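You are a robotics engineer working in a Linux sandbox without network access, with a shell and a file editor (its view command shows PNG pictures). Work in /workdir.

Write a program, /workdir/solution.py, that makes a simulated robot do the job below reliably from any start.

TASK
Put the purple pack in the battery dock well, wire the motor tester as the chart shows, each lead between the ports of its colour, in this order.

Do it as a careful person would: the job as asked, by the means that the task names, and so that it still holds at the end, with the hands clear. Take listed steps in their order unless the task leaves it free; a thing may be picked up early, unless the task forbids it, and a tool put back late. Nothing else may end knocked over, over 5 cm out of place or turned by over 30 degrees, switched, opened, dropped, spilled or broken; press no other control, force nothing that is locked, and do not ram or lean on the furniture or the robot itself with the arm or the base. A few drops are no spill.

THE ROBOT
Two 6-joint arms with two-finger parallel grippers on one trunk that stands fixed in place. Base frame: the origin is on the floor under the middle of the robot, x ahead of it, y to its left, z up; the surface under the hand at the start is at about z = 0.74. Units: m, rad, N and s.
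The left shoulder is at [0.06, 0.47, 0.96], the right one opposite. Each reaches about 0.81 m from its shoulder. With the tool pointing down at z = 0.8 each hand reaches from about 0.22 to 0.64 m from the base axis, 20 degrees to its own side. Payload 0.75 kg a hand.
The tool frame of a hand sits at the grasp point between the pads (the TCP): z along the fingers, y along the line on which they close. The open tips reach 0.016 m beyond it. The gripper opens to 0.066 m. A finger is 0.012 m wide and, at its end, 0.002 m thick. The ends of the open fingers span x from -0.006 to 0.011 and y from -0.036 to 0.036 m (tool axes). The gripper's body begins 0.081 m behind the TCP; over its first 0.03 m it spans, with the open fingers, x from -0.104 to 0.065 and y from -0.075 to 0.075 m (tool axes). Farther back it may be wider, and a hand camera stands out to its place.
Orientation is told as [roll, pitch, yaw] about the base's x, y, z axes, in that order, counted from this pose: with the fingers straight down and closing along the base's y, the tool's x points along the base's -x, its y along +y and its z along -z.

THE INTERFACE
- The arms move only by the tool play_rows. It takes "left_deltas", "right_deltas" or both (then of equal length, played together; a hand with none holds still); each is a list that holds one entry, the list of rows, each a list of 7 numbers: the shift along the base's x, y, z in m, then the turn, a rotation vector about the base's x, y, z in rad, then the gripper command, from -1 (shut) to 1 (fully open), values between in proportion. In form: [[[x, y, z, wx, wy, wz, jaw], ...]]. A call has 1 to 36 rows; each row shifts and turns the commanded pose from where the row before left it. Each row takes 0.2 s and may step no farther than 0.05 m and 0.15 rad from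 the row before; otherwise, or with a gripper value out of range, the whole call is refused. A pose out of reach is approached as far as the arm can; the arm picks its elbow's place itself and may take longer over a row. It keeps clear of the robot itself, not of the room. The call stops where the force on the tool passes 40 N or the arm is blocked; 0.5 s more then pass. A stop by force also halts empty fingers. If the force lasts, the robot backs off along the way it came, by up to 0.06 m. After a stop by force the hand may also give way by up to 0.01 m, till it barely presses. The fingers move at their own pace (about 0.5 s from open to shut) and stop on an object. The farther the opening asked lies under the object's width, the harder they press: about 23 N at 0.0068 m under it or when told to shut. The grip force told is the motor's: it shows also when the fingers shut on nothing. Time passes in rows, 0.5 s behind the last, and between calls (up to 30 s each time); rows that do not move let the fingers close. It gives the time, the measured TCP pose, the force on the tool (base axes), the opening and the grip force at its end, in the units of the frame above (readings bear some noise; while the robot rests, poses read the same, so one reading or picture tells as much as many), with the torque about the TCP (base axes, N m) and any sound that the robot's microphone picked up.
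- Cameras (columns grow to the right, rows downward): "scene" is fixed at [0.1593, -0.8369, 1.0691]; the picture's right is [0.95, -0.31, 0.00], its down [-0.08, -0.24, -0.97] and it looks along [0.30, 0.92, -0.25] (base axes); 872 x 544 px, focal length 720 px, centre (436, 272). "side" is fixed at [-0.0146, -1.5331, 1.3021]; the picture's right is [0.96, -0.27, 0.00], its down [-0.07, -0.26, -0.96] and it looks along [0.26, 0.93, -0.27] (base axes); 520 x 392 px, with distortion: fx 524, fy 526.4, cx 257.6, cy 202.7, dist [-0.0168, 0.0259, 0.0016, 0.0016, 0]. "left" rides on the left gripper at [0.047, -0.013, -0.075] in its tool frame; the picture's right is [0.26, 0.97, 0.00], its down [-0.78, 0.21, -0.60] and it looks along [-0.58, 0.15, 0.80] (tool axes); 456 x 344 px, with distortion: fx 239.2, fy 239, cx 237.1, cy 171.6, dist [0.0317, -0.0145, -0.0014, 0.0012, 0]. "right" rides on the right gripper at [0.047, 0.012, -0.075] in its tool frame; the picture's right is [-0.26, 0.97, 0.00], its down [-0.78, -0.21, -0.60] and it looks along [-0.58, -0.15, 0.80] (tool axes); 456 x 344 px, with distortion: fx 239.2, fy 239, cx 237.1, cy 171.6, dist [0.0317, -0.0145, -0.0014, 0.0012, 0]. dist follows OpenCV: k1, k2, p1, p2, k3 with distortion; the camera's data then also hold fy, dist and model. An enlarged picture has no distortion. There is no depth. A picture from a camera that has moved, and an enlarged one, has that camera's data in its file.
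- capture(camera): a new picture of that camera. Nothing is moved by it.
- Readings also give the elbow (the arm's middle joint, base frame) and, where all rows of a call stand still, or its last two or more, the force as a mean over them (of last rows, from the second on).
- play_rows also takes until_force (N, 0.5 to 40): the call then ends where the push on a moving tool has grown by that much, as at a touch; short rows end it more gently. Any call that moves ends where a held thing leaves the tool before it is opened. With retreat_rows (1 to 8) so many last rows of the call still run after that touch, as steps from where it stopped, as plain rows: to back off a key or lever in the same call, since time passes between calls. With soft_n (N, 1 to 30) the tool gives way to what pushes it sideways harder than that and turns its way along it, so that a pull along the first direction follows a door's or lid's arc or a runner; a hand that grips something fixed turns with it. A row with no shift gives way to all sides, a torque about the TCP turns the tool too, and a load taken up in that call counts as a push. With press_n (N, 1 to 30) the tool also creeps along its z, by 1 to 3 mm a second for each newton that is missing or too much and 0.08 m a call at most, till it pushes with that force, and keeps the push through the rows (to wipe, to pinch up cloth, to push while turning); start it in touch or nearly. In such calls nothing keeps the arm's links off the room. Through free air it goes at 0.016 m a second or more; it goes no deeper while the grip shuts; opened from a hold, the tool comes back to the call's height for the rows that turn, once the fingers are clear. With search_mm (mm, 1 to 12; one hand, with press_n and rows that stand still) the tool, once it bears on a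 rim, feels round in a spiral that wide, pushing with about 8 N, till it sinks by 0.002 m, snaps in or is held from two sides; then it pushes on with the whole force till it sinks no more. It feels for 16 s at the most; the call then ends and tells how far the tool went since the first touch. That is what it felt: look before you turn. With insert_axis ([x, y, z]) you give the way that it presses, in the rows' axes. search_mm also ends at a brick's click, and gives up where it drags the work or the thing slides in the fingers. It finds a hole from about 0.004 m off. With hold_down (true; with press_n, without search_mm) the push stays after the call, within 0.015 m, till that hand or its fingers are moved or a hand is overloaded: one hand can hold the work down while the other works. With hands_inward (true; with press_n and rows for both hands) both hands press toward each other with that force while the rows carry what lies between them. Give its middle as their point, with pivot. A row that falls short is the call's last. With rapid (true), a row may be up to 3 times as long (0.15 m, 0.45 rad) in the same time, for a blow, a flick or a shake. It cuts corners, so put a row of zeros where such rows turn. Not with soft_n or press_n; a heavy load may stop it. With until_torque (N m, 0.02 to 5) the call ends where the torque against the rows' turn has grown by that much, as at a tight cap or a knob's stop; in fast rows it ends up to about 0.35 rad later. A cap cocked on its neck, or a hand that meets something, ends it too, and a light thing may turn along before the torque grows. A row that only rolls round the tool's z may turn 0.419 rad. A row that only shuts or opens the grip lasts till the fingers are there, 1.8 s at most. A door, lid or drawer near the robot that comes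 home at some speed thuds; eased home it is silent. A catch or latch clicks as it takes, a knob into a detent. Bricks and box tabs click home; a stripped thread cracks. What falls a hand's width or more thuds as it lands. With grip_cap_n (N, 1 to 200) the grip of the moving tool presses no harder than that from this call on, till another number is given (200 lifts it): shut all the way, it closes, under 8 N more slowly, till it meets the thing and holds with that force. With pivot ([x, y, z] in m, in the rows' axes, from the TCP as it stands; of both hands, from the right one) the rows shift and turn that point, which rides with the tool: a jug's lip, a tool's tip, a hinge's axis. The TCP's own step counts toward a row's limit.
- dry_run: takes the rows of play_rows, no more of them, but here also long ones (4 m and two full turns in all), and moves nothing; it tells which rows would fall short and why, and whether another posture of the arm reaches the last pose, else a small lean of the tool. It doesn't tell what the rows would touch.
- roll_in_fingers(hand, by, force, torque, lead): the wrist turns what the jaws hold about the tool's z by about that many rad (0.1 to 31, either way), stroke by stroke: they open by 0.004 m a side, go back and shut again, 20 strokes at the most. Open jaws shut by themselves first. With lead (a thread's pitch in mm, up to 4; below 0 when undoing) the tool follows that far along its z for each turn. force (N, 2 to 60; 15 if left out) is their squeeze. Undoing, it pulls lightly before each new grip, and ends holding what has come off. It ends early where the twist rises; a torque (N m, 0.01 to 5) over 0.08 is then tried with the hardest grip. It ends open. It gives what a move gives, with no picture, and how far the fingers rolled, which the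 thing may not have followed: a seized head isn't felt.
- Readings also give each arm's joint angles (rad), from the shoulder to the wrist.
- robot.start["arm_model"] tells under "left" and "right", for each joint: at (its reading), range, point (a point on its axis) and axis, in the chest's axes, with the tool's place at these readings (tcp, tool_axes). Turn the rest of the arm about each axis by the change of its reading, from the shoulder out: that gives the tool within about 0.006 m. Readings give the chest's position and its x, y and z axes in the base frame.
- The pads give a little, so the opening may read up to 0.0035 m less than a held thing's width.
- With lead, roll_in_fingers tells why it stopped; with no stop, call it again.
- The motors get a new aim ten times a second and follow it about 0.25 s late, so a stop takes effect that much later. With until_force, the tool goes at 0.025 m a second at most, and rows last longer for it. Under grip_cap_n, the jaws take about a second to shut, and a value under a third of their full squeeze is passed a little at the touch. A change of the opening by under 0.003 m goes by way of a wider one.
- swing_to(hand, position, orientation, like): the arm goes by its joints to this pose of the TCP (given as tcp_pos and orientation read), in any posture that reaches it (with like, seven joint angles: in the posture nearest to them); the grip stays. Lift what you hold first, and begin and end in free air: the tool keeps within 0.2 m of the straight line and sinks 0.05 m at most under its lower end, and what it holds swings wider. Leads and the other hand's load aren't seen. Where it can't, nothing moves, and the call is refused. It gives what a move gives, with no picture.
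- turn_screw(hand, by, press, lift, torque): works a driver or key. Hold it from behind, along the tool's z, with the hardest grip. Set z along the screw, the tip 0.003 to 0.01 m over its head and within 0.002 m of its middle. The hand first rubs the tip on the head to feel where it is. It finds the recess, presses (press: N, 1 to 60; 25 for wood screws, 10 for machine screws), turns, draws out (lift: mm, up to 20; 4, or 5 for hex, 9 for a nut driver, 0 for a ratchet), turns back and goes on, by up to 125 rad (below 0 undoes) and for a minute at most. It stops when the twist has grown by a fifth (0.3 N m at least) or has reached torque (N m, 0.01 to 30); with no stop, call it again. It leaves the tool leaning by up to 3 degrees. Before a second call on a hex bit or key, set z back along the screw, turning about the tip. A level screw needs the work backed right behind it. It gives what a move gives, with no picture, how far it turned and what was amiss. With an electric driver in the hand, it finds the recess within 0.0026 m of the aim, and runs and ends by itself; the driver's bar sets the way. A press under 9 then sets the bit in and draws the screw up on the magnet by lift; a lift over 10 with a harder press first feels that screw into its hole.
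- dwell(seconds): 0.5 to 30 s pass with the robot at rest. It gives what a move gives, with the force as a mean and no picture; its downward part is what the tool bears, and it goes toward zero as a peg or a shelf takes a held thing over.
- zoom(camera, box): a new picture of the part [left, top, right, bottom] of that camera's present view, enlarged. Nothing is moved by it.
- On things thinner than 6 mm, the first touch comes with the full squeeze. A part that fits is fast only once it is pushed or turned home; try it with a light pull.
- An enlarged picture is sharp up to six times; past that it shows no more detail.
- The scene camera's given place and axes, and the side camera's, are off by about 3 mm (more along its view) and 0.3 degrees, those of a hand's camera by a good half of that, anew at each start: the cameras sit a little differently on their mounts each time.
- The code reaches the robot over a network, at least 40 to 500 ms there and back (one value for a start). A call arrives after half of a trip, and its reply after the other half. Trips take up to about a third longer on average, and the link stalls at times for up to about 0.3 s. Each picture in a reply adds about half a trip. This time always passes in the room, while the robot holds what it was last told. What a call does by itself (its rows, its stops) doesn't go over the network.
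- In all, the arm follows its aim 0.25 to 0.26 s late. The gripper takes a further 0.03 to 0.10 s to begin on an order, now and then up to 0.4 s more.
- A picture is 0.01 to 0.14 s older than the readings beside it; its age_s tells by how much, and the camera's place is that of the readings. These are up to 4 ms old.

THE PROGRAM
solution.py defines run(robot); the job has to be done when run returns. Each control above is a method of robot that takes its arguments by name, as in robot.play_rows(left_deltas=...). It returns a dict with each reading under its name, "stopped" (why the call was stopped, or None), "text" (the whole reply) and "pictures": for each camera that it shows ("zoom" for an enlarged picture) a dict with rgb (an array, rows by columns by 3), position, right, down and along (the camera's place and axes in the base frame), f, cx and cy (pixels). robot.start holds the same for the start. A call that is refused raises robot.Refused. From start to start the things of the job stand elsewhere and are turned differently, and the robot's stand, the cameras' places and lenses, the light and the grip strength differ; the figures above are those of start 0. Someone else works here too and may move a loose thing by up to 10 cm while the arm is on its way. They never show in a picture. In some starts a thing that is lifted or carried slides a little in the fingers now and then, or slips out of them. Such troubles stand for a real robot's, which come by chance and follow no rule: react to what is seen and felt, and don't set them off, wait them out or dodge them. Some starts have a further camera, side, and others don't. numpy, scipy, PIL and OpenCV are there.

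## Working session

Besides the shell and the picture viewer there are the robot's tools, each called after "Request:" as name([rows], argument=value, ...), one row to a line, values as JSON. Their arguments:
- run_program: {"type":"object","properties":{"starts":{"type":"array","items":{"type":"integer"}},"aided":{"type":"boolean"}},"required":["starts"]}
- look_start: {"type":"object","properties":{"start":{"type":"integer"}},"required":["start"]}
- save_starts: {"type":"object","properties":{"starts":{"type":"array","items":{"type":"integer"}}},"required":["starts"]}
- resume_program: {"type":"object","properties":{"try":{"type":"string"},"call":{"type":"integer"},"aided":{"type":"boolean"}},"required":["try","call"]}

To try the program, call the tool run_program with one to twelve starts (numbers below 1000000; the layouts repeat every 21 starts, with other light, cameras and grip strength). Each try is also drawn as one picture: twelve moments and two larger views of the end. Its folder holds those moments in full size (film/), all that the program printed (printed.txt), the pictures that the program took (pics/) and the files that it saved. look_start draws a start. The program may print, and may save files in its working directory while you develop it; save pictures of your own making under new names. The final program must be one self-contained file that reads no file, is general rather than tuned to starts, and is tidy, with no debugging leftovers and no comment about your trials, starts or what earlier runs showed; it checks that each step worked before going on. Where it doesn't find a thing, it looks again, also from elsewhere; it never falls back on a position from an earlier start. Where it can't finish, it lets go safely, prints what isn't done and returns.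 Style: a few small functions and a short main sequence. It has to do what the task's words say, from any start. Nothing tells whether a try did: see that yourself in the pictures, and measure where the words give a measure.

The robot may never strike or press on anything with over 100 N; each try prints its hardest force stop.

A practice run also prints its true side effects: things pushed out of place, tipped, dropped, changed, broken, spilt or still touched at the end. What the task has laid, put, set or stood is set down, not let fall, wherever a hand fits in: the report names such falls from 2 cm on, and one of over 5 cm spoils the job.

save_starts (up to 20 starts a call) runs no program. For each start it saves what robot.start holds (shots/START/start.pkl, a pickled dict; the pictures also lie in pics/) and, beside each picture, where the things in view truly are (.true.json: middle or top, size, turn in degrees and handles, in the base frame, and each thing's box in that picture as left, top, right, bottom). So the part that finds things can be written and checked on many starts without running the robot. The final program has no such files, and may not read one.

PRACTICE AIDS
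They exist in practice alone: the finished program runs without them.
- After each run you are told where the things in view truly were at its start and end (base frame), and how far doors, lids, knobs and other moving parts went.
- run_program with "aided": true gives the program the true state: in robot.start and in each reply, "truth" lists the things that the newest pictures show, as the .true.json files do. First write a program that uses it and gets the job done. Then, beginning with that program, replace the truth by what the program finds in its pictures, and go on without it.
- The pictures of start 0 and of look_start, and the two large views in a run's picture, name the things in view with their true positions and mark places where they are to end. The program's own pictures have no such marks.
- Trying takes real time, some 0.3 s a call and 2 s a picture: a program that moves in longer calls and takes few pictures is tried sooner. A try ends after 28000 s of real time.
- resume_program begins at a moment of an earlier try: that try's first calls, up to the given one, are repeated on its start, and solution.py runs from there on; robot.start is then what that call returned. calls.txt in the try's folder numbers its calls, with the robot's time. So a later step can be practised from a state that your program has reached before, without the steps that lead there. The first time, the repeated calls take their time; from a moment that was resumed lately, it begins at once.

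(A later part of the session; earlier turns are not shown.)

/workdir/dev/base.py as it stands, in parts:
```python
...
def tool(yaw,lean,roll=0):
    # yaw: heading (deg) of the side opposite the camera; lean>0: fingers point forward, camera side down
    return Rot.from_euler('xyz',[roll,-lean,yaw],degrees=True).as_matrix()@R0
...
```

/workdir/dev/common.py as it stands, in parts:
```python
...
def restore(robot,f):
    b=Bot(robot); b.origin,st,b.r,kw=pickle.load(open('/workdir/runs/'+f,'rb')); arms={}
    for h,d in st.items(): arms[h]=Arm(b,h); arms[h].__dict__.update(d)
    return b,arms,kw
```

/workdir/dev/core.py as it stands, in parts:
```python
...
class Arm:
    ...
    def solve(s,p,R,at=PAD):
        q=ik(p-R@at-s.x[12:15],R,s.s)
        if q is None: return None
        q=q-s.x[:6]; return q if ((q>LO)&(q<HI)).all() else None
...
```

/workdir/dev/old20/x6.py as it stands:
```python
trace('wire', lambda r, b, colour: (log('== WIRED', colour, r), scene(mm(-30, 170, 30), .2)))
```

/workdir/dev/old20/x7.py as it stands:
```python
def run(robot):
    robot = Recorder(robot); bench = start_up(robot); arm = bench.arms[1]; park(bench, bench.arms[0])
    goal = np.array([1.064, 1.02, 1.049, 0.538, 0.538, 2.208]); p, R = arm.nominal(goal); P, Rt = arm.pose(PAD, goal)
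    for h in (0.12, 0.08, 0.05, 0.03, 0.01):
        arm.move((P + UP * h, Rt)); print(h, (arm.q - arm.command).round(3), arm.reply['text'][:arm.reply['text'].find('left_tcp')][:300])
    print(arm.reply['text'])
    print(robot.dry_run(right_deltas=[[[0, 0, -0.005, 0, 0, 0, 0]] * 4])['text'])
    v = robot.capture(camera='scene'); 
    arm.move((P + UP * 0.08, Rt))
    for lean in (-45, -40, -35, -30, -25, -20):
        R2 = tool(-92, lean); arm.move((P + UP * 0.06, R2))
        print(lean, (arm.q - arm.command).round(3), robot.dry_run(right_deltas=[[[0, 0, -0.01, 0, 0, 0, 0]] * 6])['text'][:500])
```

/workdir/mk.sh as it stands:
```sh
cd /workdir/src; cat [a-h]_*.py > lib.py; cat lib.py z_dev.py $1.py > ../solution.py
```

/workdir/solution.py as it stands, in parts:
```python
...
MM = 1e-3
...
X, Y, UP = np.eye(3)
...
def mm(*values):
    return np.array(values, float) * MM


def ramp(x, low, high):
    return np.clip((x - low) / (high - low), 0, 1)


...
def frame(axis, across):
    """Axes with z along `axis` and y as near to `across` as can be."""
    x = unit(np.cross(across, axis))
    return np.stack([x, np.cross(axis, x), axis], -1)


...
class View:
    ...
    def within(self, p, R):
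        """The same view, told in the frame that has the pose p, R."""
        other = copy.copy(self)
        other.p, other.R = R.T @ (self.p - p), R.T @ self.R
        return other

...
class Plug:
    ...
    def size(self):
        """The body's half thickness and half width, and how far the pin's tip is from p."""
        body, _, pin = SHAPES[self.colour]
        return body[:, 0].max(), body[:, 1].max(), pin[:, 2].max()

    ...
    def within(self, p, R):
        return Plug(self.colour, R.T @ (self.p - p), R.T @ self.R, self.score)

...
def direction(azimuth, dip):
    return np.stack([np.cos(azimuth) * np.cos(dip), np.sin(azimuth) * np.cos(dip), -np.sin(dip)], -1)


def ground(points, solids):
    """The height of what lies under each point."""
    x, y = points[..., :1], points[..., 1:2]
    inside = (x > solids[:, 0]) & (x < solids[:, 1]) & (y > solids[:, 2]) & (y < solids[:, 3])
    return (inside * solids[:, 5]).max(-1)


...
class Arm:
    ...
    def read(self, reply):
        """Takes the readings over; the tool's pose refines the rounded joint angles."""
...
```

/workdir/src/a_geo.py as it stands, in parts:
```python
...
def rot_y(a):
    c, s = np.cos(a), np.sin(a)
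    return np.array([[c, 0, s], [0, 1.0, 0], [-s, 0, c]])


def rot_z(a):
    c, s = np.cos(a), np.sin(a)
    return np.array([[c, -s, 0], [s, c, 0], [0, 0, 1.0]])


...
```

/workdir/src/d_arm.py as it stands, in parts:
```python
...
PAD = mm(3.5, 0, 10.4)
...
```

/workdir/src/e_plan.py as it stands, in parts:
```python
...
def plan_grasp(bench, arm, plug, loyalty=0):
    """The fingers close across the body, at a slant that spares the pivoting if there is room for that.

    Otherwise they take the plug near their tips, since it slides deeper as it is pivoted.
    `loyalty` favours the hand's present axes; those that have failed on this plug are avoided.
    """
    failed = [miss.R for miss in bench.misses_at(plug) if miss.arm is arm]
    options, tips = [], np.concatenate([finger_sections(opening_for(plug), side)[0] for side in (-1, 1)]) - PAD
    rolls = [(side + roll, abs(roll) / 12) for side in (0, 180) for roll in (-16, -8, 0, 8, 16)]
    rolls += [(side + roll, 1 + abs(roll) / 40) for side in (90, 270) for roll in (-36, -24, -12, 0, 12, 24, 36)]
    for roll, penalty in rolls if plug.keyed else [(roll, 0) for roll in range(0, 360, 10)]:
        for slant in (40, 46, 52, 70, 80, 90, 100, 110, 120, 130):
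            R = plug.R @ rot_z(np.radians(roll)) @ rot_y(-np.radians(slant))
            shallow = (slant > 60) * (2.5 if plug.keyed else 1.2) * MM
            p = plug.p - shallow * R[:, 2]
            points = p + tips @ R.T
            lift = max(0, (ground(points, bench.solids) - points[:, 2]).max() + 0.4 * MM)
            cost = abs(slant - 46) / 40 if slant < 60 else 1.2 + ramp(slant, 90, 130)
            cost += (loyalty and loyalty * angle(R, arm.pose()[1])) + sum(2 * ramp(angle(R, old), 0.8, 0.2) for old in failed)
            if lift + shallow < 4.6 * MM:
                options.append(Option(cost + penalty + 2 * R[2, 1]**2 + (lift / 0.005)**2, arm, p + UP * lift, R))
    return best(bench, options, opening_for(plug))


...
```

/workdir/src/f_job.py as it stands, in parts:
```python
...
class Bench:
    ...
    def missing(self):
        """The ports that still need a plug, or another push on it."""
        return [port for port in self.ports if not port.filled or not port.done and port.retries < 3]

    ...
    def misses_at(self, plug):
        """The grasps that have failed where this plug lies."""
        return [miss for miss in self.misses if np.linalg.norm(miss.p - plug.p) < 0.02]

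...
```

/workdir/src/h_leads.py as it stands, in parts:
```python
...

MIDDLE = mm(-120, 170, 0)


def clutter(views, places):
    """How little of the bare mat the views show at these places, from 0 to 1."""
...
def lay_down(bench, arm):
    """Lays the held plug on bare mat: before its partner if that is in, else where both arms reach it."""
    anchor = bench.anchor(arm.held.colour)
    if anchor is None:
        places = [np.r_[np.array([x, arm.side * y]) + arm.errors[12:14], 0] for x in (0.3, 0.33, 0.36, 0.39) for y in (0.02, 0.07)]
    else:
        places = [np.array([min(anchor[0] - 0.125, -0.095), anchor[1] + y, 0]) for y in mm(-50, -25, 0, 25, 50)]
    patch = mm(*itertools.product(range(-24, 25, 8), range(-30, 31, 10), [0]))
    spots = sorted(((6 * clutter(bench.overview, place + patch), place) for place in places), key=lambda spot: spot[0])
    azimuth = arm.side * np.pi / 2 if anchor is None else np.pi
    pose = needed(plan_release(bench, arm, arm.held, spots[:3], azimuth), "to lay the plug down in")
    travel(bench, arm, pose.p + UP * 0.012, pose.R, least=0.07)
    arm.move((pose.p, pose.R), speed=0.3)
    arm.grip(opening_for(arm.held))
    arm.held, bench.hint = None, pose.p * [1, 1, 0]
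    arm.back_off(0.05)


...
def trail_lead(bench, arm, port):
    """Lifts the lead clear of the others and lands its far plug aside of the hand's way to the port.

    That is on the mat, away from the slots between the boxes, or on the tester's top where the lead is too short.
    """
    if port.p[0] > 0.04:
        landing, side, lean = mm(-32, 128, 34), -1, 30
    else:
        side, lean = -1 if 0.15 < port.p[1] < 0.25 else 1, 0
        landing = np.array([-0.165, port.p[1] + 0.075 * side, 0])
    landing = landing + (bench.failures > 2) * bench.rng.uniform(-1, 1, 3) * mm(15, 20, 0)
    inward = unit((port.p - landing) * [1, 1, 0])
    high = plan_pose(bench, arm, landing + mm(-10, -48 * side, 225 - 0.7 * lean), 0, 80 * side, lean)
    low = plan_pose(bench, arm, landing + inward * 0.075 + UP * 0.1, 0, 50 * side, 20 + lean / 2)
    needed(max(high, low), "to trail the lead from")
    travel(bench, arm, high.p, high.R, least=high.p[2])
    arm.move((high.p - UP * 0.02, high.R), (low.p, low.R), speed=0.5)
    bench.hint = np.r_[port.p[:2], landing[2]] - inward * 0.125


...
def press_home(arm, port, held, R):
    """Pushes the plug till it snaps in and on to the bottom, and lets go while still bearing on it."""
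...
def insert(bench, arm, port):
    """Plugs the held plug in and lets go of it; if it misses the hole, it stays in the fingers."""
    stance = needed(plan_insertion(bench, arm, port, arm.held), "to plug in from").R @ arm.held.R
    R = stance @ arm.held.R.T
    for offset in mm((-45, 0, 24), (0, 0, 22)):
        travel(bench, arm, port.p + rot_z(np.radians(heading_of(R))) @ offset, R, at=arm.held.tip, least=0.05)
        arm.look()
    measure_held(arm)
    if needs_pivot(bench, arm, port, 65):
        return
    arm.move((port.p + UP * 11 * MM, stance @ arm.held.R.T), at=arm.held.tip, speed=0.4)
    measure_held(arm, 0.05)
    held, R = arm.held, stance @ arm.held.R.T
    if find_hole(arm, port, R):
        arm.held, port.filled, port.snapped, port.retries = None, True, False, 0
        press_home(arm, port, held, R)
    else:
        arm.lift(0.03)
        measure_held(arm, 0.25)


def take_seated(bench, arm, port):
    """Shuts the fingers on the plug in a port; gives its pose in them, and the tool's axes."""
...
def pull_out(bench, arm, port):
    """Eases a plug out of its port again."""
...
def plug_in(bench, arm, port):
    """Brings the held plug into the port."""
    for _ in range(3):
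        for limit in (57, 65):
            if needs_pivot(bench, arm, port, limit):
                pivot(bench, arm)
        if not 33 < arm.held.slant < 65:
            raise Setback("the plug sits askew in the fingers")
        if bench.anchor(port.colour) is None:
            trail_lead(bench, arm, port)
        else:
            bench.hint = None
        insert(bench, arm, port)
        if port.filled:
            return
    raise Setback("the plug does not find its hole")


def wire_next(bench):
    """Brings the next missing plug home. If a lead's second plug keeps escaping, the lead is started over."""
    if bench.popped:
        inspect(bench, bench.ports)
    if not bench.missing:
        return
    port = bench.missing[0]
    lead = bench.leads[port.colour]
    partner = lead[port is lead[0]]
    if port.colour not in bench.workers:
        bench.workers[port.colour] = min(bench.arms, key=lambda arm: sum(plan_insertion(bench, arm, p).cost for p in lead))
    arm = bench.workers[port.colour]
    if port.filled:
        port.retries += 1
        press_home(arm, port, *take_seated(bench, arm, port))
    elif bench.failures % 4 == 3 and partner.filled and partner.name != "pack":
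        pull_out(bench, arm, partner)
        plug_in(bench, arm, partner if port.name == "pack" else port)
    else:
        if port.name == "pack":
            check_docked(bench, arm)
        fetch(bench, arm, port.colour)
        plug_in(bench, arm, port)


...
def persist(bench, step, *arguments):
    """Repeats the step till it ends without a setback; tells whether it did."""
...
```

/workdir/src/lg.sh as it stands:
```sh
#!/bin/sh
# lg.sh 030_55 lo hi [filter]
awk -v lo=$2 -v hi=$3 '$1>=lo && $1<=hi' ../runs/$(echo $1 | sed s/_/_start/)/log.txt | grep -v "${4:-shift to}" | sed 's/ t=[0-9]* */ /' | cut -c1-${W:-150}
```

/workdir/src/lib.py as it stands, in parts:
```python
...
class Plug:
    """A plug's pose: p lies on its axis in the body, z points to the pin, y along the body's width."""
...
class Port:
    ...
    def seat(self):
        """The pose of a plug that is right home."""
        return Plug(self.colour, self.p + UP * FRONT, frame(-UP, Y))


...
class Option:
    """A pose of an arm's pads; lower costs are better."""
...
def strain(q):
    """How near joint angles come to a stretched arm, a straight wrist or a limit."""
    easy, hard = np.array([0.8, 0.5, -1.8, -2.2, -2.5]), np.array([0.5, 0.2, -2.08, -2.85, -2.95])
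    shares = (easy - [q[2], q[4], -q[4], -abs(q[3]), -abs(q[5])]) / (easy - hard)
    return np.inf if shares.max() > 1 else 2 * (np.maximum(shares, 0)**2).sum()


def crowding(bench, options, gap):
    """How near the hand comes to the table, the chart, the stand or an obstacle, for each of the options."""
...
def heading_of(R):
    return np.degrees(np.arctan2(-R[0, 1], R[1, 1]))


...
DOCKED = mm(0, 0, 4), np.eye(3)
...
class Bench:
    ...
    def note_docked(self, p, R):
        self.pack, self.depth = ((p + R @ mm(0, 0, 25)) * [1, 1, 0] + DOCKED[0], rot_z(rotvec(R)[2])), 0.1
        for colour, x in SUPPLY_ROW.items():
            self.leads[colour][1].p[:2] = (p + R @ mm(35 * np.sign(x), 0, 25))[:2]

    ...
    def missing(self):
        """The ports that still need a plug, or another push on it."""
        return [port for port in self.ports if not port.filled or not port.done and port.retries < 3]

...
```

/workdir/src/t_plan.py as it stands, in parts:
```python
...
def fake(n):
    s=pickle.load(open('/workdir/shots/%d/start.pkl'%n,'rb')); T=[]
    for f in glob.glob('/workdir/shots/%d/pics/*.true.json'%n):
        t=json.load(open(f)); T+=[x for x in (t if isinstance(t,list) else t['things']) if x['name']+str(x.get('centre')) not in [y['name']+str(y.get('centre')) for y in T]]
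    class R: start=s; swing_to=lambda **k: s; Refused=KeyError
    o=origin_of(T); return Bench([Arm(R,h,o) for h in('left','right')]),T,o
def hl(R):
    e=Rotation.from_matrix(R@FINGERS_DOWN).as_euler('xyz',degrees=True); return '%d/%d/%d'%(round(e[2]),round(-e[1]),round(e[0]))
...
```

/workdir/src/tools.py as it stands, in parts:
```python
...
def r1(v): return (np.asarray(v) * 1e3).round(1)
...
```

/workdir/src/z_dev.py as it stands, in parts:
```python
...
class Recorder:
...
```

```bash
cd /workdir/src; cat > t_edge.py <<'E'
from t_plan import *
seen=set()
for n in range(20):
    b,T,o=fake(n); key=tuple(o[:2].round(2))
    if key in seen: continue
    seen.add(key); b.note_docked(*DOCKED); print(n,key)
    t,m=b.leads['white']
    for port,other,fill in ((t,m,False),(m,t,True),(m,t,False),(t,m,True)):
        other.filled=fill; port.filled=False; s='  %s other=%d'%(port.name[0],fill)
        for a in b.arms:
          for slant in (42,50,57):
            held=Plug('white',PAD,rot_y(np.radians(slant))@rot_z(np.pi/2)); s+=' |%s%d'%(a.name[0],slant)
            for spin in (0,180):
                R=tool(spin,0)@held.R.T; op=Option(0,a,port.seat.p+R@(PAD-held.p),R)
                s+=' %d:%.1f,%.1f'%(heading_of(R),strain(a.solve(op.p,op.R)),crowding(b,[op],.02)[0])
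        print(s.replace('inf','-'))
E
python3 t_edge.py
```

```text
0 (0.54, -0.15)
  t other=0 |l42 90:-,0.0 -90:1.3,0.0 |l50 90:-,0.1 -90:0.3,0.9 |l57 90:-,1.7 -90:0.0,- |r42 90:-,0.0 -90:-,0.0 |r50 90:-,0.1 -90:-,0.1 |r57 90:-,1.8 -90:-,1.7
  m other=1 |l42 90:-,1.1 -90:0.0,0.1 |l50 90:-,1.9 -90:0.0,- |l57 90:-,- -90:0.0,- |r42 90:-,1.1 -90:-,0.0 |r50 90:-,1.9 -90:-,0.0 |r57 90:-,- -90:-,0.6
  m other=0 |l42 90:-,0.0 -90:0.0,0.1 |l50 90:-,0.1 -90:0.0,- |l57 90:-,1.7 -90:0.0,- |r42 90:-,0.0 -90:-,0.0 |r50 90:-,0.1 -90:-,0.0 |r57 90:-,1.8 -90:-,0.6
  t other=1 |l42 90:-,0.0 -90:1.3,1.1 |l50 90:-,0.1 -90:0.3,1.9 |l57 90:-,1.7 -90:0.0,- |r42 90:-,0.0 -90:-,1.1 |r50 90:-,0.1 -90:-,1.9 |r57 90:-,1.8 -90:-,-
1 (0.54, -0.1)
  t other=0 |l42 90:-,0.0 -90:0.0,0.0 |l50 90:-,0.1 -90:0.0,0.9 |l57 90:-,1.7 -90:0.0,- |r42 90:-,0.0 -90:-,0.0 |r50 90:-,0.1 -90:-,0.1 |r57 90:-,1.8 -90:-,1.7
  m other=1 |l42 90:-,1.1 -90:0.0,0.1 |l50 90:-,1.9 -90:0.0,- |l57 90:-,- -90:0.0,- |r42 90:-,1.1 -90:-,0.0 |r50 90:-,1.9 -90:-,0.0 |r57 90:-,- -90:-,0.6
  m other=0 |l42 90:-,0.0 -90:0.0,0.1 |l50 90:-,0.1 -90:0.0,- |l57 90:-,1.7 -90:0.0,- |r42 90:-,0.0 -90:-,0.0 |r50 90:-,0.1 -90:-,0.0 |r57 90:-,1.8 -90:-,0.6
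  t other=1 |l42 90:-,0.0 -90:0.0,1.1 |l50 90:-,0.1 -90:0.0,1.9 |l57 90:-,1.7 -90:0.0,- |r42 90:-,0.0 -90:-,1.1 |r50 90:-,0.1 -90:-,1.9 |r57 90:-,1.8 -90:-,-
3 (0.49, -0.1)
  t other=0 |l42 90:-,0.0 -90:0.0,0.0 |l50 90:-,0.1 -90:0.0,0.9 |l57 90:-,1.7 -90:0.0,- |r42 90:-,0.0 -90:-,0.0 |r50 90:-,0.1 -90:-,0.1 |r57 90:-,1.8 -90:-,1.7
  m other=1 |l42 90:-,1.1 -90:0.0,0.1 |l50 90:-,1.9 -90:0.0,- |l57 90:-,- -90:0.0,- |r42 90:-,1.1 -90:-,0.0 |r50 90:-,1.9 -90:-,0.0 |r57 90:-,- -90:-,0.6
  m other=0 |l42 90:-,0.0 -90:0.0,0.1 |l50 90:-,0.1 -90:0.0,- |l57 90:-,1.7 -90:0.0,- |r42 90:-,0.0 -90:-,0.0 |r50 90:-,0.1 -90:-,0.0 |r57 90:-,1.8 -90:-,0.6
  t other=1 |l42 90:-,0.0 -90:0.0,1.1 |l50 90:-,0.1 -90:0.0,1.9 |l57 90:-,1.7 -90:0.0,- |r42 90:-,0.0 -90:-,1.1 |r50 90:-,0.1 -90:-,1.9 |r57 90:-,1.8 -90:-,-
4 (0.49, -0.15)
  t other=0 |l42 90:-,0.0 -90:0.0,0.0 |l50 90:-,0.1 -90:0.0,0.9 |l57 90:-,1.7 -90:0.0,- |r42 90:-,0.0 -90:-,0.0 |r50 90:-,0.1 -90:-,0.1 |r57 90:-,1.8 -90:-,1.7
  m other=1 |l42 90:-,1.1 -90:0.0,0.1 |l50 90:-,1.9 -90:0.0,- |l57 90:-,- -90:0.0,- |r42 90:-,1.1 -90:-,0.0 |r50 90:-,1.9 -90:-,0.0 |r57 90:-,- -90:-,0.6
  m other=0 |l42 90:-,0.0 -90:0.0,0.1 |l50 90:-,0.1 -90:0.0,- |l57 90:-,1.7 -90:0.0,- |r42 90:-,0.0 -90:-,0.0 |r50 90:-,0.1 -90:-,0.0 |r57 90:-,1.8 -90:-,0.6
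  t other=1 |l42 90:-,0.0 -90:0.0,1.1 |l50 90:-,0.1 -90:0.0,1.9 |l57 90:-,1.7 -90:0.0,- |r42 90:-,0.0 -90:-,1.1 |r50 90:-,0.1 -90:-,1.9 |r57 90:-,1.8 -90:-,-
7 (0.54, -0.05)
  t other=0 |l42 90:-,0.0 -90:0.0,0.0 |l50 90:-,0.1 -90:0.0,0.9 |l57 90:-,1.7 -90:0.0,- |r42 90:-,0.0 -90:-,0.0 |r50 90:-,0.1 -90:-,0.1 |r57 90:-,1.8 -90:-,1.7
  m other=1 |l42 90:-,1.1 -90:0.0,0.1 |l50 90:-,1.9 -90:0.0,- |l57 90:-,- -90:0.0,- |r42 90:-,1.1 -90:-,0.0 |r50 90:-,1.9 -90:-,0.0 |r57 90:-,- -90:-,0.6
  m other=0 |l42 90:-,0.0 -90:0.0,0.1 |l50 90:-,0.1 -90:0.0,- |l57 90:-,1.7 -90:0.0,- |r42 90:-,0.0 -90:-,0.0 |r50 90:-,0.1 -90:-,0.0 |r57 90:-,1.8 -90:-,0.6
  t other=1 |l42 90:-,0.0 -90:0.0,1.1 |l50 90:-,0.1 -90:0.0,1.9 |l57 90:-,1.7 -90:0.0,- |r42 90:-,0.0 -90:-,1.1 |r50 90:-,0.1 -90:-,1.9 |r57 90:-,1.8 -90:-,-
8 (0.54, -0.0)
  t other=0 |l42 90:-,0.0 -90:0.0,0.0 |l50 90:-,0.1 -90:0.0,0.9 |l57 90:-,1.7 -90:0.0,- |r42 90:-,0.0 -90:-,0.0 |r50 90:-,0.1 -90:-,0.1 |r57 90:-,1.8 -90:-,1.7
  m other=1 |l42 90:-,1.1 -90:0.0,0.1 |l50 90:-,1.9 -90:0.0,- |l57 90:-,- -90:0.0,- |r42 90:-,1.1 -90:-,0.0 |r50 90:-,1.9 -90:-,0.0 |r57 90:-,- -90:-,0.6
  m other=0 |l42 90:-,0.0 -90:0.0,0.1 |l50 90:-,0.1 -90:0.0,- |l57 90:-,1.7 -90:0.0,- |r42 90:-,0.0 -90:-,0.0 |r50 90:-,0.1 -90:-,0.0 |r57 90:-,1.8 -90:-,0.6
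  t other=1 |l42 90:-,0.0 -90:0.0,1.1 |l50 90:-,0.1 -90:0.0,1.9 |l57 90:-,1.7 -90:0.0,- |r42 90:-,0.0 -90:-,1.1 |r50 90:-,0.1 -90:-,1.9 |r57 90:-,1.8 -90:-,-
14 (0.49, -0.0)
  t other=0 |l42 90:-,0.0 -90:0.0,0.0 |l50 90:-,0.1 -90:0.0,0.9 |l57 90:-,1.7 -90:0.0,- |r42 90:-,0.0 -90:-,0.0 |r50 90:-,0.1 -90:-,0.1 |r57 90:-,1.8 -90:-,1.7
  m other=1 |l42 90:0.0,1.1 -90:0.0,0.1 |l50 90:1.0,1.9 -90:0.0,- |l57 90:-,- -90:0.0,- |r42 90:-,1.1 -90:-,0.0 |r50 90:-,1.9 -90:-,0.0 |r57 90:-,- -90:-,0.6
  m other=0 |l42 90:0.0,0.0 -90:0.0,0.1 |l50 90:1.0,0.1 -90:0.0,- |l57 90:-,1.7 -90:0.0,- |r42 90:-,0.0 -90:-,0.0 |r50 90:-,0.1 -90:-,0.0 |r57 90:-,1.8 -90:-,0.6
  t other=1 |l42 90:-,0.0 -90:0.0,1.1 |l50 90:-,0.1 -90:0.0,1.9 |l57 90:-,1.7 -90:0.0,- |r42 90:-,0.0 -90:-,1.1 |r50 90:-,0.1 -90:-,1.9 |r57 90:-,1.8 -90:-,-
17 (0.49, -0.2)
  t other=0 |l42 90:-,0.0 -90:0.0,0.0 |l50 90:-,0.1 -90:0.0,0.9 |l57 90:-,1.7 -90:0.0,- |r42 90:0.4,0.0 -90:-,0.0 |r50 90:0.0,0.1 -90:-,0.1 |r57 90:0.0,1.8 -90:-,1.7
  m other=1 |l42 90:-,1.1 -90:0.0,0.1 |l50 90:-,1.9 -90:0.0,- |l57 90:-,- -90:0.0,- |r42 90:-,1.1 -90:-,0.0 |r50 90:-,1.9 -90:-,0.0 |r57 90:-,- -90:-,0.6
  m other=0 |l42 90:-,0.0 -90:0.0,0.1 |l50 90:-,0.1 -90:0.0,- |l57 90:-,1.7 -90:0.0,- |r42 90:-,0.0 -90:-,0.0 |r50 90:-,0.1 -90:-,0.0 |r57 90:-,1.8 -90:-,0.6
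  t other=1 |l42 90:-,0.0 -90:0.0,1.1 |l50 90:-,0.1 -90:0.0,1.9 |l57 90:-,1.7 -90:0.0,- |r42 90:0.4,0.0 -90:-,1.1 |r50 90:0.0,0.1 -90:-,1.9 |r57 90:0.0,1.8 -90:-,-
18 (0.49, -0.05)
  t other=0 |l42 90:-,0.0 -90:0.0,0.0 |l50 90:-,0.1 -90:0.0,0.9 |l57 90:-,1.7 -90:0.0,- |r42 90:-,0.0 -90:-,0.0 |r50 90:-,0.1 -90:-,0.1 |r57 90:-,1.8 -90:-,1.7
  m other=1 |l42 90:-,1.1 -90:0.0,0.1 |l50 90:-,1.9 -90:0.0,- |l57 90:-,- -90:0.0,- |r42 90:-,1.1 -90:-,0.0 |r50 90:-,1.9 -90:-,0.0 |r57 90:-,- -90:-,0.6
  m other=0 |l42 90:-,0.0 -90:0.0,0.1 |l50 90:-,0.1 -90:0.0,- |l57 90:-,1.7 -90:0.0,- |r42 90:-,0.0 -90:-,0.0 |r50 90:-,0.1 -90:-,0.0 |r57 90:-,1.8 -90:-,0.6
  t other=1 |l42 90:-,0.0 -90:0.0,1.1 |l50 90:-,0.1 -90:0.0,1.9 |l57 90:-,1.7 -90:0.0,- |r42 90:-,0.0 -90:-,1.1 |r50 90:-,0.1 -90:-,1.9 |r57 90:-,1.8 -90:-,-
```

```bash
cd /workdir/src; sh lg.sh 033_69 254 262 "shift to\|nudge\|push" | cut -c1-170; echo; sh lg.sh 033_69 518 528 "shift to\|nudge\|push"| cut -c1-170;echo; sh lg.sh 033_80 52 62 "shift to\|nudge\|push"| cut -c1-170; echo; sh lg.sh 033_71 286 320 "shift to\|nudge\|push\|look"| cut -c1-170
```

```text
254 look left pic 61 60 corr [0.0 0.0 0.0] at [-40.0 223.8 128.2] 25/30/0 gap 66.0
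254 seated True orange motor [-0.0 0.4 -0.3] [16.0 282.4 47.7] az32 dip89 s0.38 err [-0.0 0.4 -0.8] 1d
254 seated True orange tester [-0.2 0.4 -0.1] [15.8 212.4 47.9] az-48 dip89 s0.54 err [-0.2 0.5 -0.6] 2d
254 == PLUG yellow motor cpu 79
254 found [-96.9 53.3 7.5] az79 dip0 s0.62 | [-134.8 -168.3 7.9] az-104 dip-14 s0.48 | [-101.7 8.2 5.8] az-94 dip4 s0.32 err [-31.1 23.7 -3.2] 92d
254 grasp plan left 1.5 [-97.1 53.5 9.4] -102/10/10 slant 100
254 grasp plan right 0.5 [-96.9 53.3 8.3] -101/-38/0 slant 52
254 grasp plan left inf False
254 grasp plan right 1.2 [-134.6 -167.9 9.0] 76/-24/0 slant 80
254 grasp plan left 1.7 [-101.9 8.5 9.8] 82/-16/-10 slant 70
254 grasp plan right 1.2 [-101.7 8.3 7.0] 86/-6/0 slant 80
254 grasp plan left 3.1 [-107.1 -31.0 8.2] -100/46/0 slant 130
254 grasp plan right 0.5 [-107.3 -31.8 8.3] -100/-38/0 slant 46
254 chosen left [-96.9 53.3 7.5]
254 grasp plan left 1.5 [-97.1 53.5 9.4] -102/10/10 slant 100
256 look left pic 62 134 corr [-0.2 -0.3 -0.0] at [-125.7 72.9 101.7] -35/15/0 gap 66.0
256 found [-73.1 -12.0 5.3] az-109 dip-0 s0.57 err [-2.4 3.5 -3.7] 78d | [-67.6 137.5 18.0] az112 dip22 s0.35 | [-111.5 174.5 28.1] az36 dip47 s0.28 e
256 grasp plan left inf False
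256 ** SETBACK no pose to grasp from
256 == PLUG yellow motor cpu 83
259 look right pic 63 298 corr [0.0 0.1 0.3] at [-72.6 -28.4 160.0] 90/0/0 gap 65.1
261 look right pic 64 169 corr [-0.2 -0.0 -0.1] at [-85.4 -14.3 132.0] 5/0/0 gap 65.1
261 found [-74.0 -10.0 5.0] az-100 dip0 s0.62 err [-3.3 5.6 -4.0] 87d | [-111.3 199.3 4.8] az125 dip0 s0.55 err [-3.4 1.8 -4.2] 76d | [-56.9 72.2 19.2
261 grasp plan left inf False
261 grasp plan right 1.7 [-74.2 -9.9 8.7] 80/0/-10 slant 90
261 grasp plan left 1.2 [-111.3 199.3 6.5] -55/0/0 slant 90
261 grasp plan right inf False
261 grasp plan left inf False
261 grasp plan right 0.8 [-56.9 72.2 19.2] 84/22/-26 slant 46
261 grasp plan left 2.4 [-69.4 125.6 30.3] -60/3/47 slant 70
261 grasp plan right 3.3 [-69.5 125.5 28.3] -58/6/57 slant 70
261 chosen left [-111.3 199.3 4.8]
261 grasp plan left 1.2 [-111.3 199.3 6.5] -55/0/0 slant 90

518 look left pic 114 70 corr [0.1 0.0 0.1] at [-101.0 222.7 128.9] 25/30/0 gap 65.6
518 seated True blue motor [-0.2 0.5 0.0] [-48.2 282.5 48.0] az105 dip89 s0.40 err [-0.2 0.5 -0.5] 1d
518 seated True blue tester [-0.1 0.5 0.2] [-48.1 212.5 48.2] az-85 dip90 s0.52 err [-0.1 0.5 -0.3] 1d
518 == PLUG red tester cpu 139
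518 found [-201.7 446.5 8.1] az84 dip-5 s0.57 err [0.4 0.4 2.1] 5d | [-222.5 221.3 7.4] az-95 dip-2 s0.56 | [-204.3 404.0 4.3] az-90 dip-2 s0.19
518 grasp plan left 1.1 [-201.7 446.5 8.3] -96/-43/0 slant 52
518 grasp plan right inf False
518 grasp plan left 0.6 [-222.5 221.3 8.3] 85/-40/0 slant 52
518 grasp plan right 2.2 [-222.3 220.9 9.9] 82/18/11 slant 110
518 chosen right [-222.5 221.3 7.4]
518 grasp plan right 2.2 [-222.3 220.9 9.9] 82/18/11 slant 110
521 look right pic 115 219 corr [0.3 -0.1 -0.6] at [-222.2 195.4 103.9] 20/0/15 gap 65.1
521 found [-225.1 219.8 15.9] az-83 dip41 s0.55 | [-218.2 271.3 12.4] az71 dip31 s0.15
521 grasp plan right 2.1 [-222.3 220.9 9.9] 82/18/11 slant 110
523 look right pic 116 88 corr [0.4 -0.1 -0.1] at [-213.1 199.5 59.8] 82/18/10 gap 21.8
523 found [-223.1 223.9 5.0] az-98 dip-0 s0.62 | [-228.2 215.4 33.9] az-88 dip33 s0.48
523 fit [-222.4 222.5 5.4] az-96 dip-1 s0.53
523 grasp plan right inf False
523 ** SETBACK no pose to grasp from
523 == PLUG red tester cpu 144
526 look left pic 117 225 corr [0.0 -0.1 0.0] at [-230.1 236.2 153.9] -55/0/0 gap 65.6
528 look left pic 118 173 corr [-0.1 -0.1 0.0] at [-235.6 218.0 134.2] 29/0/0 gap 65.6
528 found [-222.7 222.6 6.5] az-89 dip6 s0.61 | [-210.6 321.7 21.6] az51 dip70 s0.17 | [-221.0 259.8 16.6] az72 dip45 s0.17
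528 grasp plan left 1.0 [-222.7 222.6 10.4] 99/-37/12 slant 46
528 grasp plan right 4.1 [-222.5 222.3 9.8] 89/16/10 slant 100
528 chosen left [-222.7 222.6 6.5]
528 grasp plan left 1.0 [-222.7 222.6 10.4] 99/-37/12 slant 46

52 look left pic 17 169 corr [0.8 -0.6 0.2] at [-135.5 421.1 186.1] 60/-20/0 gap 66.0
52 == PLUG white tester cpu 9
52 found [-182.0 106.1 5.6] az86 dip6 s0.50 roll0 err [0.1 1.1 1.6] 6d | [-195.4 -117.1 8.2] az-92 dip5 s0.40 roll0 err [-0.5 1.9 4.2] 5d | [-193.6 -8
52 grasp plan left 1.4 [-181.9 106.8 8.0] -94/16/0 slant 100
52 grasp plan right 0.4 [-182.0 106.1 8.3] -94/-38/0 slant 46
52 grasp plan left inf False
52 grasp plan right 0.1 [-195.4 -117.1 8.3] 88/-39/0 slant 46
52 grasp plan left inf False
52 grasp plan right 0.1 [-193.6 -82.8 34.1] 61/9/0 slant 46
52 chosen left [-182.0 106.1 5.6]
52 grasp plan left 1.4 [-181.9 106.8 8.0] -94/16/0 slant 100
54 look left pic 18 231 corr [0.3 0.6 -0.6] at [-178.7 134.9 102.1] -29/0/-14 gap 66.0
54 found [-184.2 108.8 19.4] az87 dip-8 s0.49 roll-0 err [-2.1 3.8 15.4] 8d | [-187.9 122.3 40.6] az87 dip1 s0.44 roll0 | [-61.9 69.4 11.1] az-4 dip9 
54 grasp plan left 1.4 [-181.9 106.8 8.0] -94/16/0 slant 100
56 look left pic 19 101 corr [0.1 0.1 -0.2] at [-178.6 125.6 57.2] -94/15/0 gap 26.0
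56 found [-181.3 104.2 5.3] az85 dip-2 s0.53 roll0 err [0.8 -0.8 1.3] 3d
56 fit [-181.7 104.6 4.4] az86 dip-4 s0.53 roll-4 err [0.4 -0.4 0.4] 4d
56 grasp plan left 1.9 [-181.9 105.3 8.7] -95/16/4 slant 110
58 look left pic 20 30 corr [0.2 -0.0 -0.0] at [-183.2 109.0 28.6] -95/16/4 gap 26.0
58 found [-182.0 104.1 6.6] az86 dip2 s0.57 roll0 err [0.1 -1.0 2.6] 2d
58 fit [-181.8 104.0 3.6] az87 dip-4 s0.51 roll-3 err [0.3 -1.0 -0.4] 4d
58 grasp plan left inf False
58 ** SETBACK no pose to grasp from
58 == PLUG white tester cpu 24
61 look right pic 21 259 corr [0.1 0.5 0.5] at [-185.5 90.8 160.6] 88/0/0 gap 65.5

286 == PLUG white tester cpu 86
290 found [10.7 244.5 23.0] az-136 dip58 s0.43 roll-0 err [1.6 2.9 3.9] 87d | [-60.8 234.2 21.1] az100 dip67 s0.19 roll0 | [29.2 263.1 30.9] az36 dip7
290 grasp plan left inf False
290 grasp plan right inf False
296 found [12.6 245.9 18.8] az-137 dip38 s0.37 roll0 err [3.5 4.3 -0.3] 107d | [15.9 434.5 6.1] az-2 dip-0 s0.16 roll0 | [-48.4 237.7 8.4] az-13 dip-3
296 grasp plan left inf False
296 grasp plan right inf False
308 found [12.8 243.3 15.8] az-151 dip-1 s0.33 roll0 err [3.8 1.7 -3.3] 139d | [65.0 407.1 8.7] az76 dip18 s0.16 roll0 | [-61.3 65.9 4.8] az176 dip2 s
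308 grasp plan left inf False
308 grasp plan right inf False
319 found [11.1 243.9 18.4] az-153 dip-5 s0.33 roll0 err [2.0 2.3 -0.7] 141d | [61.1 404.9 13.8] az70 dip24 s0.15 roll0 | [59.4 357.3 15.7] az-89 dip1
319 grasp plan left inf False
319 grasp plan right inf False
319 ** SETBACK no plug within reach
319 == PLUG white tester cpu 97
```

```bash
cd /workdir/src; mkdir -p ../dev/old34; cp *.py ../dev/old34/; cp ../solution.py ../dev/final34.py
python3 - <<'E'
import re
def sub(f,a,b):
    s=open(f).read(); assert s.count(a)==1,(f,a,s.count(a)); open(f,'w').write(s.replace(a,b))
sub('e_plan.py','''    Otherwise they take the plug near their tips, since it slides deeper as it is pivoted.
    `loyalty` favours the hand's present axes; those that have failed on this plug are avoided.
    """
    failed = [miss.R for miss in bench.misses_at(plug) if miss.arm is arm]
''','''    Otherwise they take the plug near their tips, since it slides deeper as it is pivoted.
    A flat plug that is taken on edge goes in only at the least slant.
    `loyalty` favours the hand's present axes; those that have failed on this plug are avoided.
    """
    failed = [miss.R for miss in bench.misses_at(plug) if miss.arm is arm]
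    air = plug.p[2] - plug.size[0] - ground(plug.p, bench.solids)
    centre = plug.p - UP * air * (abs(air) < 2.5 * MM)
''')
sub('e_plan.py','p = plug.p - shallow * R[:, 2]','p = centre - shallow * R[:, 2]')
sub('e_plan.py','''            cost = abs(slant - 46) / 40 if slant < 60 else 1.2 + ramp(slant, 90, 130)
''','''            cost = abs(slant - 46) / 40 if slant < 60 else 1.2 + ramp(slant, 90, 130)
            cost += 3 * (slant > 40 and plug.within(p, R).on_edge)
''')
sub('f_job.py','port.retries < 3]','port.retries < 5]')
sub('f_job.py','''"""The ports that still need a plug, or another push on it."""''','''"""The ports that still need a plug, or another try at seating it."""''')
sub('h_leads.py','''arm.held, port.filled, port.snapped, port.retries = None, True, False, 0''','''arm.held, port.filled, port.snapped = None, True, False''')
sub('h_leads.py','''    landing = landing + (bench.failures > 2) * bench.rng''','''    landing = landing + (bench.failures > 2 or port.retries > 0) * bench.rng''')
sub('h_leads.py','''    if port.filled:
        port.retries += 1
        press_home(arm, port, *take_seated(bench, arm, port))
''','''    if port.filled:
        reseat(bench, arm, port)
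''')
sub('h_leads.py','''def wire_next(bench):''','''def reseat(bench, arm, port):
    """Pushes a doubtful plug once more; if that has not helped, puts it in anew, as a cable may lie under it."""
    port.retries += 1
    if port.retries % 2:
        press_home(arm, port, *take_seated(bench, arm, port))
    else:
        pull_out(bench, arm, port)
        plug_in(bench, arm, port)


def wire_next(bench):''')
E
cat > t_g.py <<'E'
from t_plan import *
def P(c,p,az,dip,roll=0):
    ax=direction(np.radians(az),np.radians(dip)); R=frame(ax,rot_z(np.radians(az))[:,1])
    best_=min((R@rot_z(a) for a in np.radians(np.arange(-90,91))),key=lambda Q:abs(np.degrees(np.arcsin(Q[2,1]))-roll)); return Plug(c,mm(*p),best_)
for n,pl in ((8,P('white',(-90.6,232.1,15.7),147,33,55)),(8,P('white',(-89.8,233.2,16.8),144,30,53)),(8,P('white',(-13.8,101.9,42),-153,-2,87)),(2,P('white',(-88.1,107.7,17.1),-150,33,57)),(6,P('red',(-222.5,221.3,7.4),-95,-2)),(6,P('red',(-222.4,222.5,5.4),-96,-1)),(17,P('white',(-182,106.1,5.6),86,6)),(17,P('white',(-181.8,104,3.6),87,-4,-3))):
    b,T,o=fake(n); b.note_docked(*DOCKED); b.leads['white'][0].filled=n in(8,2); s=''
    for a in b.arms:
        g=plan_grasp(b,a,pl); s+=' | %s %.1f'%(a.name,g.cost)
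        if g.cost<99: h=pl.within(g.p,g.R); s+=' %s %s slant %.0f edge %s'%(r1(g.p),hl(g.R),h.slant,h.on_edge)
    print(n,s)
E
python3 t_g.py
```

```text
8  | left 3.1 [-90.6 232.1  15.7] -14/-14/21 slant 40 edge True | right inf
8  | left 4.4 [-89.8 233.2  16.8] -22/-6/20 slant 52 edge True | right inf
8  | left 5.6 [-13.9 102.3  44.5] 27/-2/-10 slant 90 edge True | right inf
2  | left 5.1 [-88.1 107.7  17.1] 15/-2/-20 slant 52 edge True | right 5.2 [-88.9 107.2  19.4] 30/23/0 slant 80 edge True
6  | left 1.4 [-222.3  221.3    8.8] 85/-2/10 slant 90 edge False | right 2.4 [-222.3  220.9    9.9] 81/18/10 slant 110 edge False
6  | left 1.3 [-222.4  222.5   10.4] 92/-38/13 slant 52 edge False | right 2.5 [-222.2  222.1    9.9] 80/19/11 slant 110 edge False
17  | left 1.5 [-182.   106.8    7.6] -94/16/0 slant 100 edge False | right 0.7 [-182.   106.1    8.3] -94/-38/0 slant 46 edge False
17  | left 1.8 [-181.9  104.7    8.4] -94/16/3 slant 110 edge False | right 1.3 [-182.   103.4    8.3] -92/-14/3 slant 80 edge False
```

```bash
cd /workdir/src; cat x7.py x8.py x6.py; ls ../runs/033_start71 ../runs/033_start65 | tr '\n' ' '; sh lg.sh 033_65 130 151 "shift to\|nudge\|push\|look" | cut -c1-130; grep -h -A14 "PLUG white motor" ../runs/033*/log.txt | grep " fit " | cut -c1-90
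```

```text
def run(robot):
    robot.zoom(camera='right', box=[0, 0, 456, 344])
    robot.zoom(camera='scene', box=[400, 230, 640, 390])
def run(robot):
    robot = Recorder(robot); bench = start_up(robot); arm = bench.arms[1]
    persist(bench, dock_pack)
    rng = np.random.default_rng(int(abs(robot.start['left_tcp_pos'][0]) * 1e4))
    for k in range(4):
        if bench.pack is None: break
        pose = bench.pack; bench.pack = None
        goal = mm(rng.uniform(-25, 25), -(12, 25, 40, 60)[k] * rng.uniform(.7, 1.2), 24), rot_z(rng.uniform(-1, 1) * (.1, .3, .7, .9)[k])
        cost, grip, way = plan_carry(bench, arm, pose, goal)
        log('== DROP', r1(goal[0]), np.degrees(rotvec(goal[1])).round(), cost)
        try:
            grasp_pack(bench, arm, pose, *grip)
            arm.move(*[(p + R @ grip[0], R @ grip[1]) for p, R in way], speed=0.7)
            arm.grip(FULL_OPENING); arm.lift(0.05)
        except Setback: let_go(bench, arm)
        arm.look()
        log('== TRUE', [(r1(np.array(t['centre']) - REC.origin), t['yaw'] + 90, t['tilt']) for t in REC.truth if 'pack' in t['name']])
        for f in range(2):
            try: dock_pack(bench); break
            except Setback:
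                if arm.opening == 0: let_go(bench, arm)
        log('== DOCKED', bench.pack is not None)
trace('wire_all', lambda r, b: scene(mm(-30, 170, 30), .2))
../runs/033_start65: calls.txt film.png log.txt printed.txt rec.pkl snap_130.pkl snap_15.pkl snap_151.pkl snap_206.pkl snap_244.pkl snap_282.pkl snap_338.pkl snap_394.pkl snap_448.pkl snap_501.pkl snap_53.pkl snap_557.pkl snap_634.pkl snap_688.pkl snap_723.pkl solution.py  ../runs/033_start71: calls.txt film.png log.txt printed.txt rec.pkl snap_101.pkl snap_147.pkl snap_15.pkl snap_196.pkl snap_243.pkl snap_286.pkl snap_319.pkl snap_353.pkl snap_387.pkl snap_428.pkl snap_482.pkl snap_523.pkl snap_55.pkl snap_580.pkl snap_634.pkl snap_691.pkl snap_729.pkl snap_801.pkl snap_839.pkl snap_897.pkl snap_953.pkl solution.py 130 == PLUG white motor cpu 29
134 found [-84.8 121.9 23.7] az-132 dip47 s0.42 roll0 err [-5.3 1.0 0.4] 37d | [-60.5 65.7 4.9] az180 dip-0 s0.18 roll0 | [-61.3 2
134 grasp plan left 0.8 [-84.8 121.9 23.7] 43/4/-5 slant 46
134 grasp plan right 1.2 [-85.5 121.0 25.9] 48/27/0 slant 70
134 chosen left [-84.8 121.9 23.7]
134 grasp plan left 0.8 [-84.8 121.9 23.7] 43/4/-5 slant 46
136 found [-85.0 120.1 21.9] az-174 dip64 s0.41 roll0 err [-5.5 -0.9 -1.3] 27d
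136 fit [-81.3 120.9 24.0] az-162 dip54 s0.27 roll12 err [-1.9 -0.1 0.8] 21d
136 grasp plan left 2.9 [-82.6 120.3 26.1] 20/34/3 slant 70
138 found [-85.4 119.8 22.9] az-170 dip64 s0.45 roll0 err [-5.9 -1.1 -0.4] 27d
138 fit [-79.8 121.5 24.1] az-161 dip46 s0.46 roll14 err [-0.4 0.5 0.9] 18d
138 grasp plan left 2.9 [-81.1 120.8 26.1] 20/36/4 slant 80
145 grip 0 gap 16.8 [-81.7 120.8 21.7]
145 ** SETBACK the fingers have not shut on the plug alone
150 grip 35 gap 34.9 [-84.4 120.5 15.2]
151 == PLUG white motor cpu 43
109 t=190   fit [-41.7 126.4 38.7] az-175 dip1 s0.64 roll1 err [0.3 0.3 0.7] 1d
111 t=199   fit [-42.1 126.4 38.8] az-175 dip-0 s0.65 roll1 err [-0.1 0.2 0.8] 0d
107 t=207   fit [-41.6 123.4 38.8] az-172 dip1 s0.61 roll-1 err [0.4 0.1 0.8] 1d
109 t=216   fit [-42.0 123.2 38.9] az-172 dip0 s0.59 roll2 err [0.0 -0.1 0.9] 0d
136 t=195   fit [-81.3 120.9 24.0] az-162 dip54 s0.27 roll12 err [-1.9 -0.1 0.8] 21d
138 t=202   fit [-79.8 121.5 24.1] az-161 dip46 s0.46 roll14 err [-0.4 0.5 0.9] 18d
157 t=234   fit [-88.2 107.6 17.2] az-151 dip31 s0.57 roll59 err [2.6 -0.8 0.1] 74d
212 t=314   fit [-92.8 250.8 13.7] az135 dip31 s0.68 roll15 err [2.2 -2.6 -0.3] 119d
214 t=322   fit [-92.8 250.8 14.2] az135 dip29 s0.68 roll20 err [2.2 -2.7 0.2] 121d
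140 t=240   fit [-30.9 128.2 39.4] az-177 dip-4 s0.71 roll2 err [0.1 0.1 1.4] 4d
123 t=200   fit [-80.6 124.4 24.7] az-162 dip42 s0.56 roll29 err [-0.1 0.7 1.5] 22d
135 t=234   fit [-26.9 121.5 38.9] az-172 dip-2 s0.68 roll2 err [0.1 0.2 0.9] 2d
107 t=182   fit [-14.1 101.6 43.5] az-153 dip-4 s0.47 roll82 err [0.1 -0.3 1.5] 4d
153 t=256   fit [-91.0 232.2 16.4] az147 dip37 s0.64 roll51 err [0.8 -2.5 -0.7] 90d
155 t=265   fit [-90.6 232.1 15.7] az147 dip33 s0.48 roll55 err [1.2 -2.6 -1.3] 93d
202 t=327   fit [-89.8 233.2 16.8] az144 dip30 s0.58 roll53 err [1.3 -2.4 0.7] 102d
204 t=336   fit [-89.6 233.3 16.2] az144 dip31 s0.55 roll51 err [1.6 -2.4 0.1] 101d
434 t=740   fit [2.0 168.9 39.3] az-132 dip-3 s0.61 roll-13 err [3.3 3.4 -0.7] 177d
158 t=235   fit [-23.7 127.9 39.0] az-177 dip-3 s0.54 roll3 err [0.3 -0.2 1.0] 3d
138 t=273   fit [-39.8 128.3 39.8] az-174 dip-3 s0.62 roll-2 err [0.2 0.1 1.8] 3d
140 t=281   fit [-39.8 128.2 39.8] az-175 dip-1 s0.73 roll-1 err [0.2 0.0 1.8] 2d
```

```bash
cd /workdir/src; cat > sub.py <<'E'
def sub(f,a,b):
    s=open(f).read(); assert s.count(a)==1,(f,a,s.count(a)); open(f,'w').write(s.replace(a,b))
E
python3 - <<'E'
from sub import sub
sub('h_leads.py','''MIDDLE = mm(-120, 170, 0)
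''','''MIDDLE = mm(-120, 170, 0)
# A clear place on the tester's top, for the lead that is too short to lie on the mat once one plug is in.
SHELF = mm(-26, 128, 34)
''')
sub('h_leads.py','''landing, side, lean = mm(-32, 128, 34), -1, 30''','''landing, side, lean = SHELF, -1, 30''')
sub('h_leads.py','''    else:
        places = [np.array([min(anchor''','''    elif arm.held.on_edge:
        places = [SHELF]
    else:
        places = [np.array([min(anchor''')
sub('h_leads.py','''"""Lays the held plug on bare mat: before its partner if that is in, else where both arms reach it."""''','''"""Lays the held plug on a clear spot: near its partner if that is in, else where both arms reach it."""''')
sub('h_leads.py','''plug_in(bench, arm, partner if port.name == "pack" else port)''','''plug_in(bench, arm, lead[0])''')
E
cat > x10.py <<'E'
def run(robot):
    name, n, count = open('/workdir/dev/resume.txt').read().split()
    robot = Recorder(robot); bench = restore(robot, name, int(n)); todo = len(bench.missing) - int(count)
    for _ in range(8):
        lead = bench.leads[bench.missing[0].colour]
        if not persist(bench, wire_next): return
        if all(port.filled for port in lead) or not any(port.done for port in lead): persist(bench, inspect, lead)
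        if len(bench.missing) <= todo: break
    for arm in bench.arms: persist(bench, park, arm)
E
echo "033_71 101 1" > ../dev/resume.txt; sh ../mk.sh x10
```

```text
(no output)
```

Request:
resume_program(try="033_start71", call=101, aided=true)

```text
start 71: the program ran to its end; ended at 239 s after 56 calls; force stops 0; side effects: none; picture: runs/035_start71/film.png
truly, at the start (base frame, m): purple pack middle [0.506, -0.129, 0.752], turned 15.0 degrees; battery dock well top [0.542, -0.002, 0.744], turned -90.0 degrees; blue lead middle [0.417, 0.322, 0.743]; blue plug middle [0.415, 0.438, 0.746], turned 0.0 degrees; blue plug middle [0.413, 0.205, 0.746], turned 180.0 degrees; yellow lead middle [0.426, -0.006, 0.744]; yellow plug middle [0.429, 0.11, 0.746], turned -3.0 degrees; yellow plug middle [0.417, -0.123, 0.746], turned 178.0 degrees; orange lead middle [0.343, 0.32, 0.745]; orange plug middle [0.338, 0.436, 0.746], turned 0.0 degrees; orange plug middle [0.34, 0.203, 0.746], turned 179.0 degrees; white lead middle [0.374, 0.025, 0.743]; white plug middle [0.367, 0.139, 0.744], turned 2.0 degrees; white plug middle [0.374, -0.089, 0.744], turned -178.0 degrees; red lead middle [0.368, 0.417, 0.743]; red plug middle [0.401, 0.525, 0.746], turned -10.0 degrees
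truly, at the end (base frame, m): purple pack middle [0.541, -0.003, 0.756], turned -90.0 degrees; battery dock well top [0.542, -0.002, 0.744], turned -90.0 degrees; blue lead middle [0.417, 0.322, 0.743]; blue plug middle [0.415, 0.438, 0.746], turned 0.0 degrees; blue plug middle [0.413, 0.205, 0.746], turned 180.0 degrees; yellow lead middle [0.426, -0.006, 0.744]; yellow plug middle [0.429, 0.11, 0.746], turned -3.0 degrees; yellow plug middle [0.417, -0.123, 0.746], turned 178.0 degrees; orange lead middle [0.343, 0.32, 0.745]; orange plug middle [0.338, 0.436, 0.746], turned 0.0 degrees; orange plug middle [0.34, 0.203, 0.746], turned 179.0 degrees; white lead middle [0.588, 0.226, 0.823]; white plug middle [0.59, 0.21, 0.786], turned 89.0 degrees; white plug middle [0.59, 0.28, 0.786], turned 90.0 degrees; red lead middle [0.368, 0.417, 0.743]; red plug middle [0.401, 0.525, 0.746], turned -10.0 degrees
```

```bash
cd /workdir/src; sh lg.sh 035_71 101 243 "shift to\|nudge\|push\|look" | cut -c1-130; python3 see.py 035_71 1-8 4 0.9
```

```text
101 == PLUG white motor cpu 1
105 found [-17.4 110.7 40.9] az-164 dip-5 s0.58 roll0 err [0.6 0.2 0.9] 5d | [-67.7 231.7 22.1] az83 dip52 s0.33 roll0 | [115.2 -1
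105 grasp plan left 1.4 [-17.6 110.6 43.4] 16/5/0 slant 100
105 grasp plan right inf False
105 grasp plan left 2.2 [-67.7 231.7 22.1] -41/24/41 slant 40
105 grasp plan right inf False
105 chosen left [-17.4 110.7 40.9]
105 grasp plan left 1.4 [-17.6 110.6 43.4] 16/5/0 slant 100
107 found [-18.5 110.6 43.9] az-163 dip-3 s0.60 roll0 err [-0.4 0.1 3.9] 3d
107 fit [-17.9 110.6 41.0] az-164 dip-2 s0.58 roll-10 err [0.1 0.1 1.0] 2d
107 grasp plan left 1.9 [-18.6 110.0 43.8] 12/18/11 slant 110
109 found [-16.3 112.1 43.0] az-166 dip-1 s0.59 roll0 err [1.8 1.5 3.0] 2d
109 fit [-17.5 110.7 40.7] az-163 dip-3 s0.56 roll-11 err [0.6 0.2 0.7] 3d
109 grasp plan left 2.9 [-18.1 110.4 42.0] 16/17/3 slant 110
115 grip 0 gap 16.1 [-16.5 109.0 42.6]
117 held [2.1 -0.1 13.3] slant 107 yaw -0.2 s0.31 tip err [1.9 -0.3 -0.5] true slant 107
117 plan_pivot 0.0 [-75.4 200.0 29.0] 0/5/0
121 grip 0 gap 16.7 [-80.1 200.7 46.5]
129 grip 0 gap 14.8 [-76.6 199.7 21.7]
131 held [4.8 0.1 8.7] slant 50 yaw -0.2 s0.48 tip err [0.2 0.4 -0.2] true slant 50
136 held [4.3 -0.3 8.4] slant 50 yaw -0.2 s0.50 tip err [0.3 0.1 0.2] true slant 50
138 held [4.7 0.0 8.3] slant 50 yaw -0.2 s0.48 tip err [0.4 0.7 -0.7] true slant 50
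144 IN HOLE [0.1 0.3 -4.0]
149 ! {'heard': 'snap'}
149 HOME 9.5 [0.0 -0.0 -8.4]
152 grip 23 gap 23.0 [49.1 283.0 44.7]
153 == I
156 seated True white tester [-0.3 0.3 0.4] [47.7 212.3 48.4] az-79 dip90 s0.40 roll-0 err [-0.3 0.3 0.4] 0d
156 seated True white motor [-0.2 0.3 0.8] [47.8 282.3 48.8] az-30 dip90 s0.46 roll-0 err [-0.3 0.3 0.8] 1d
```

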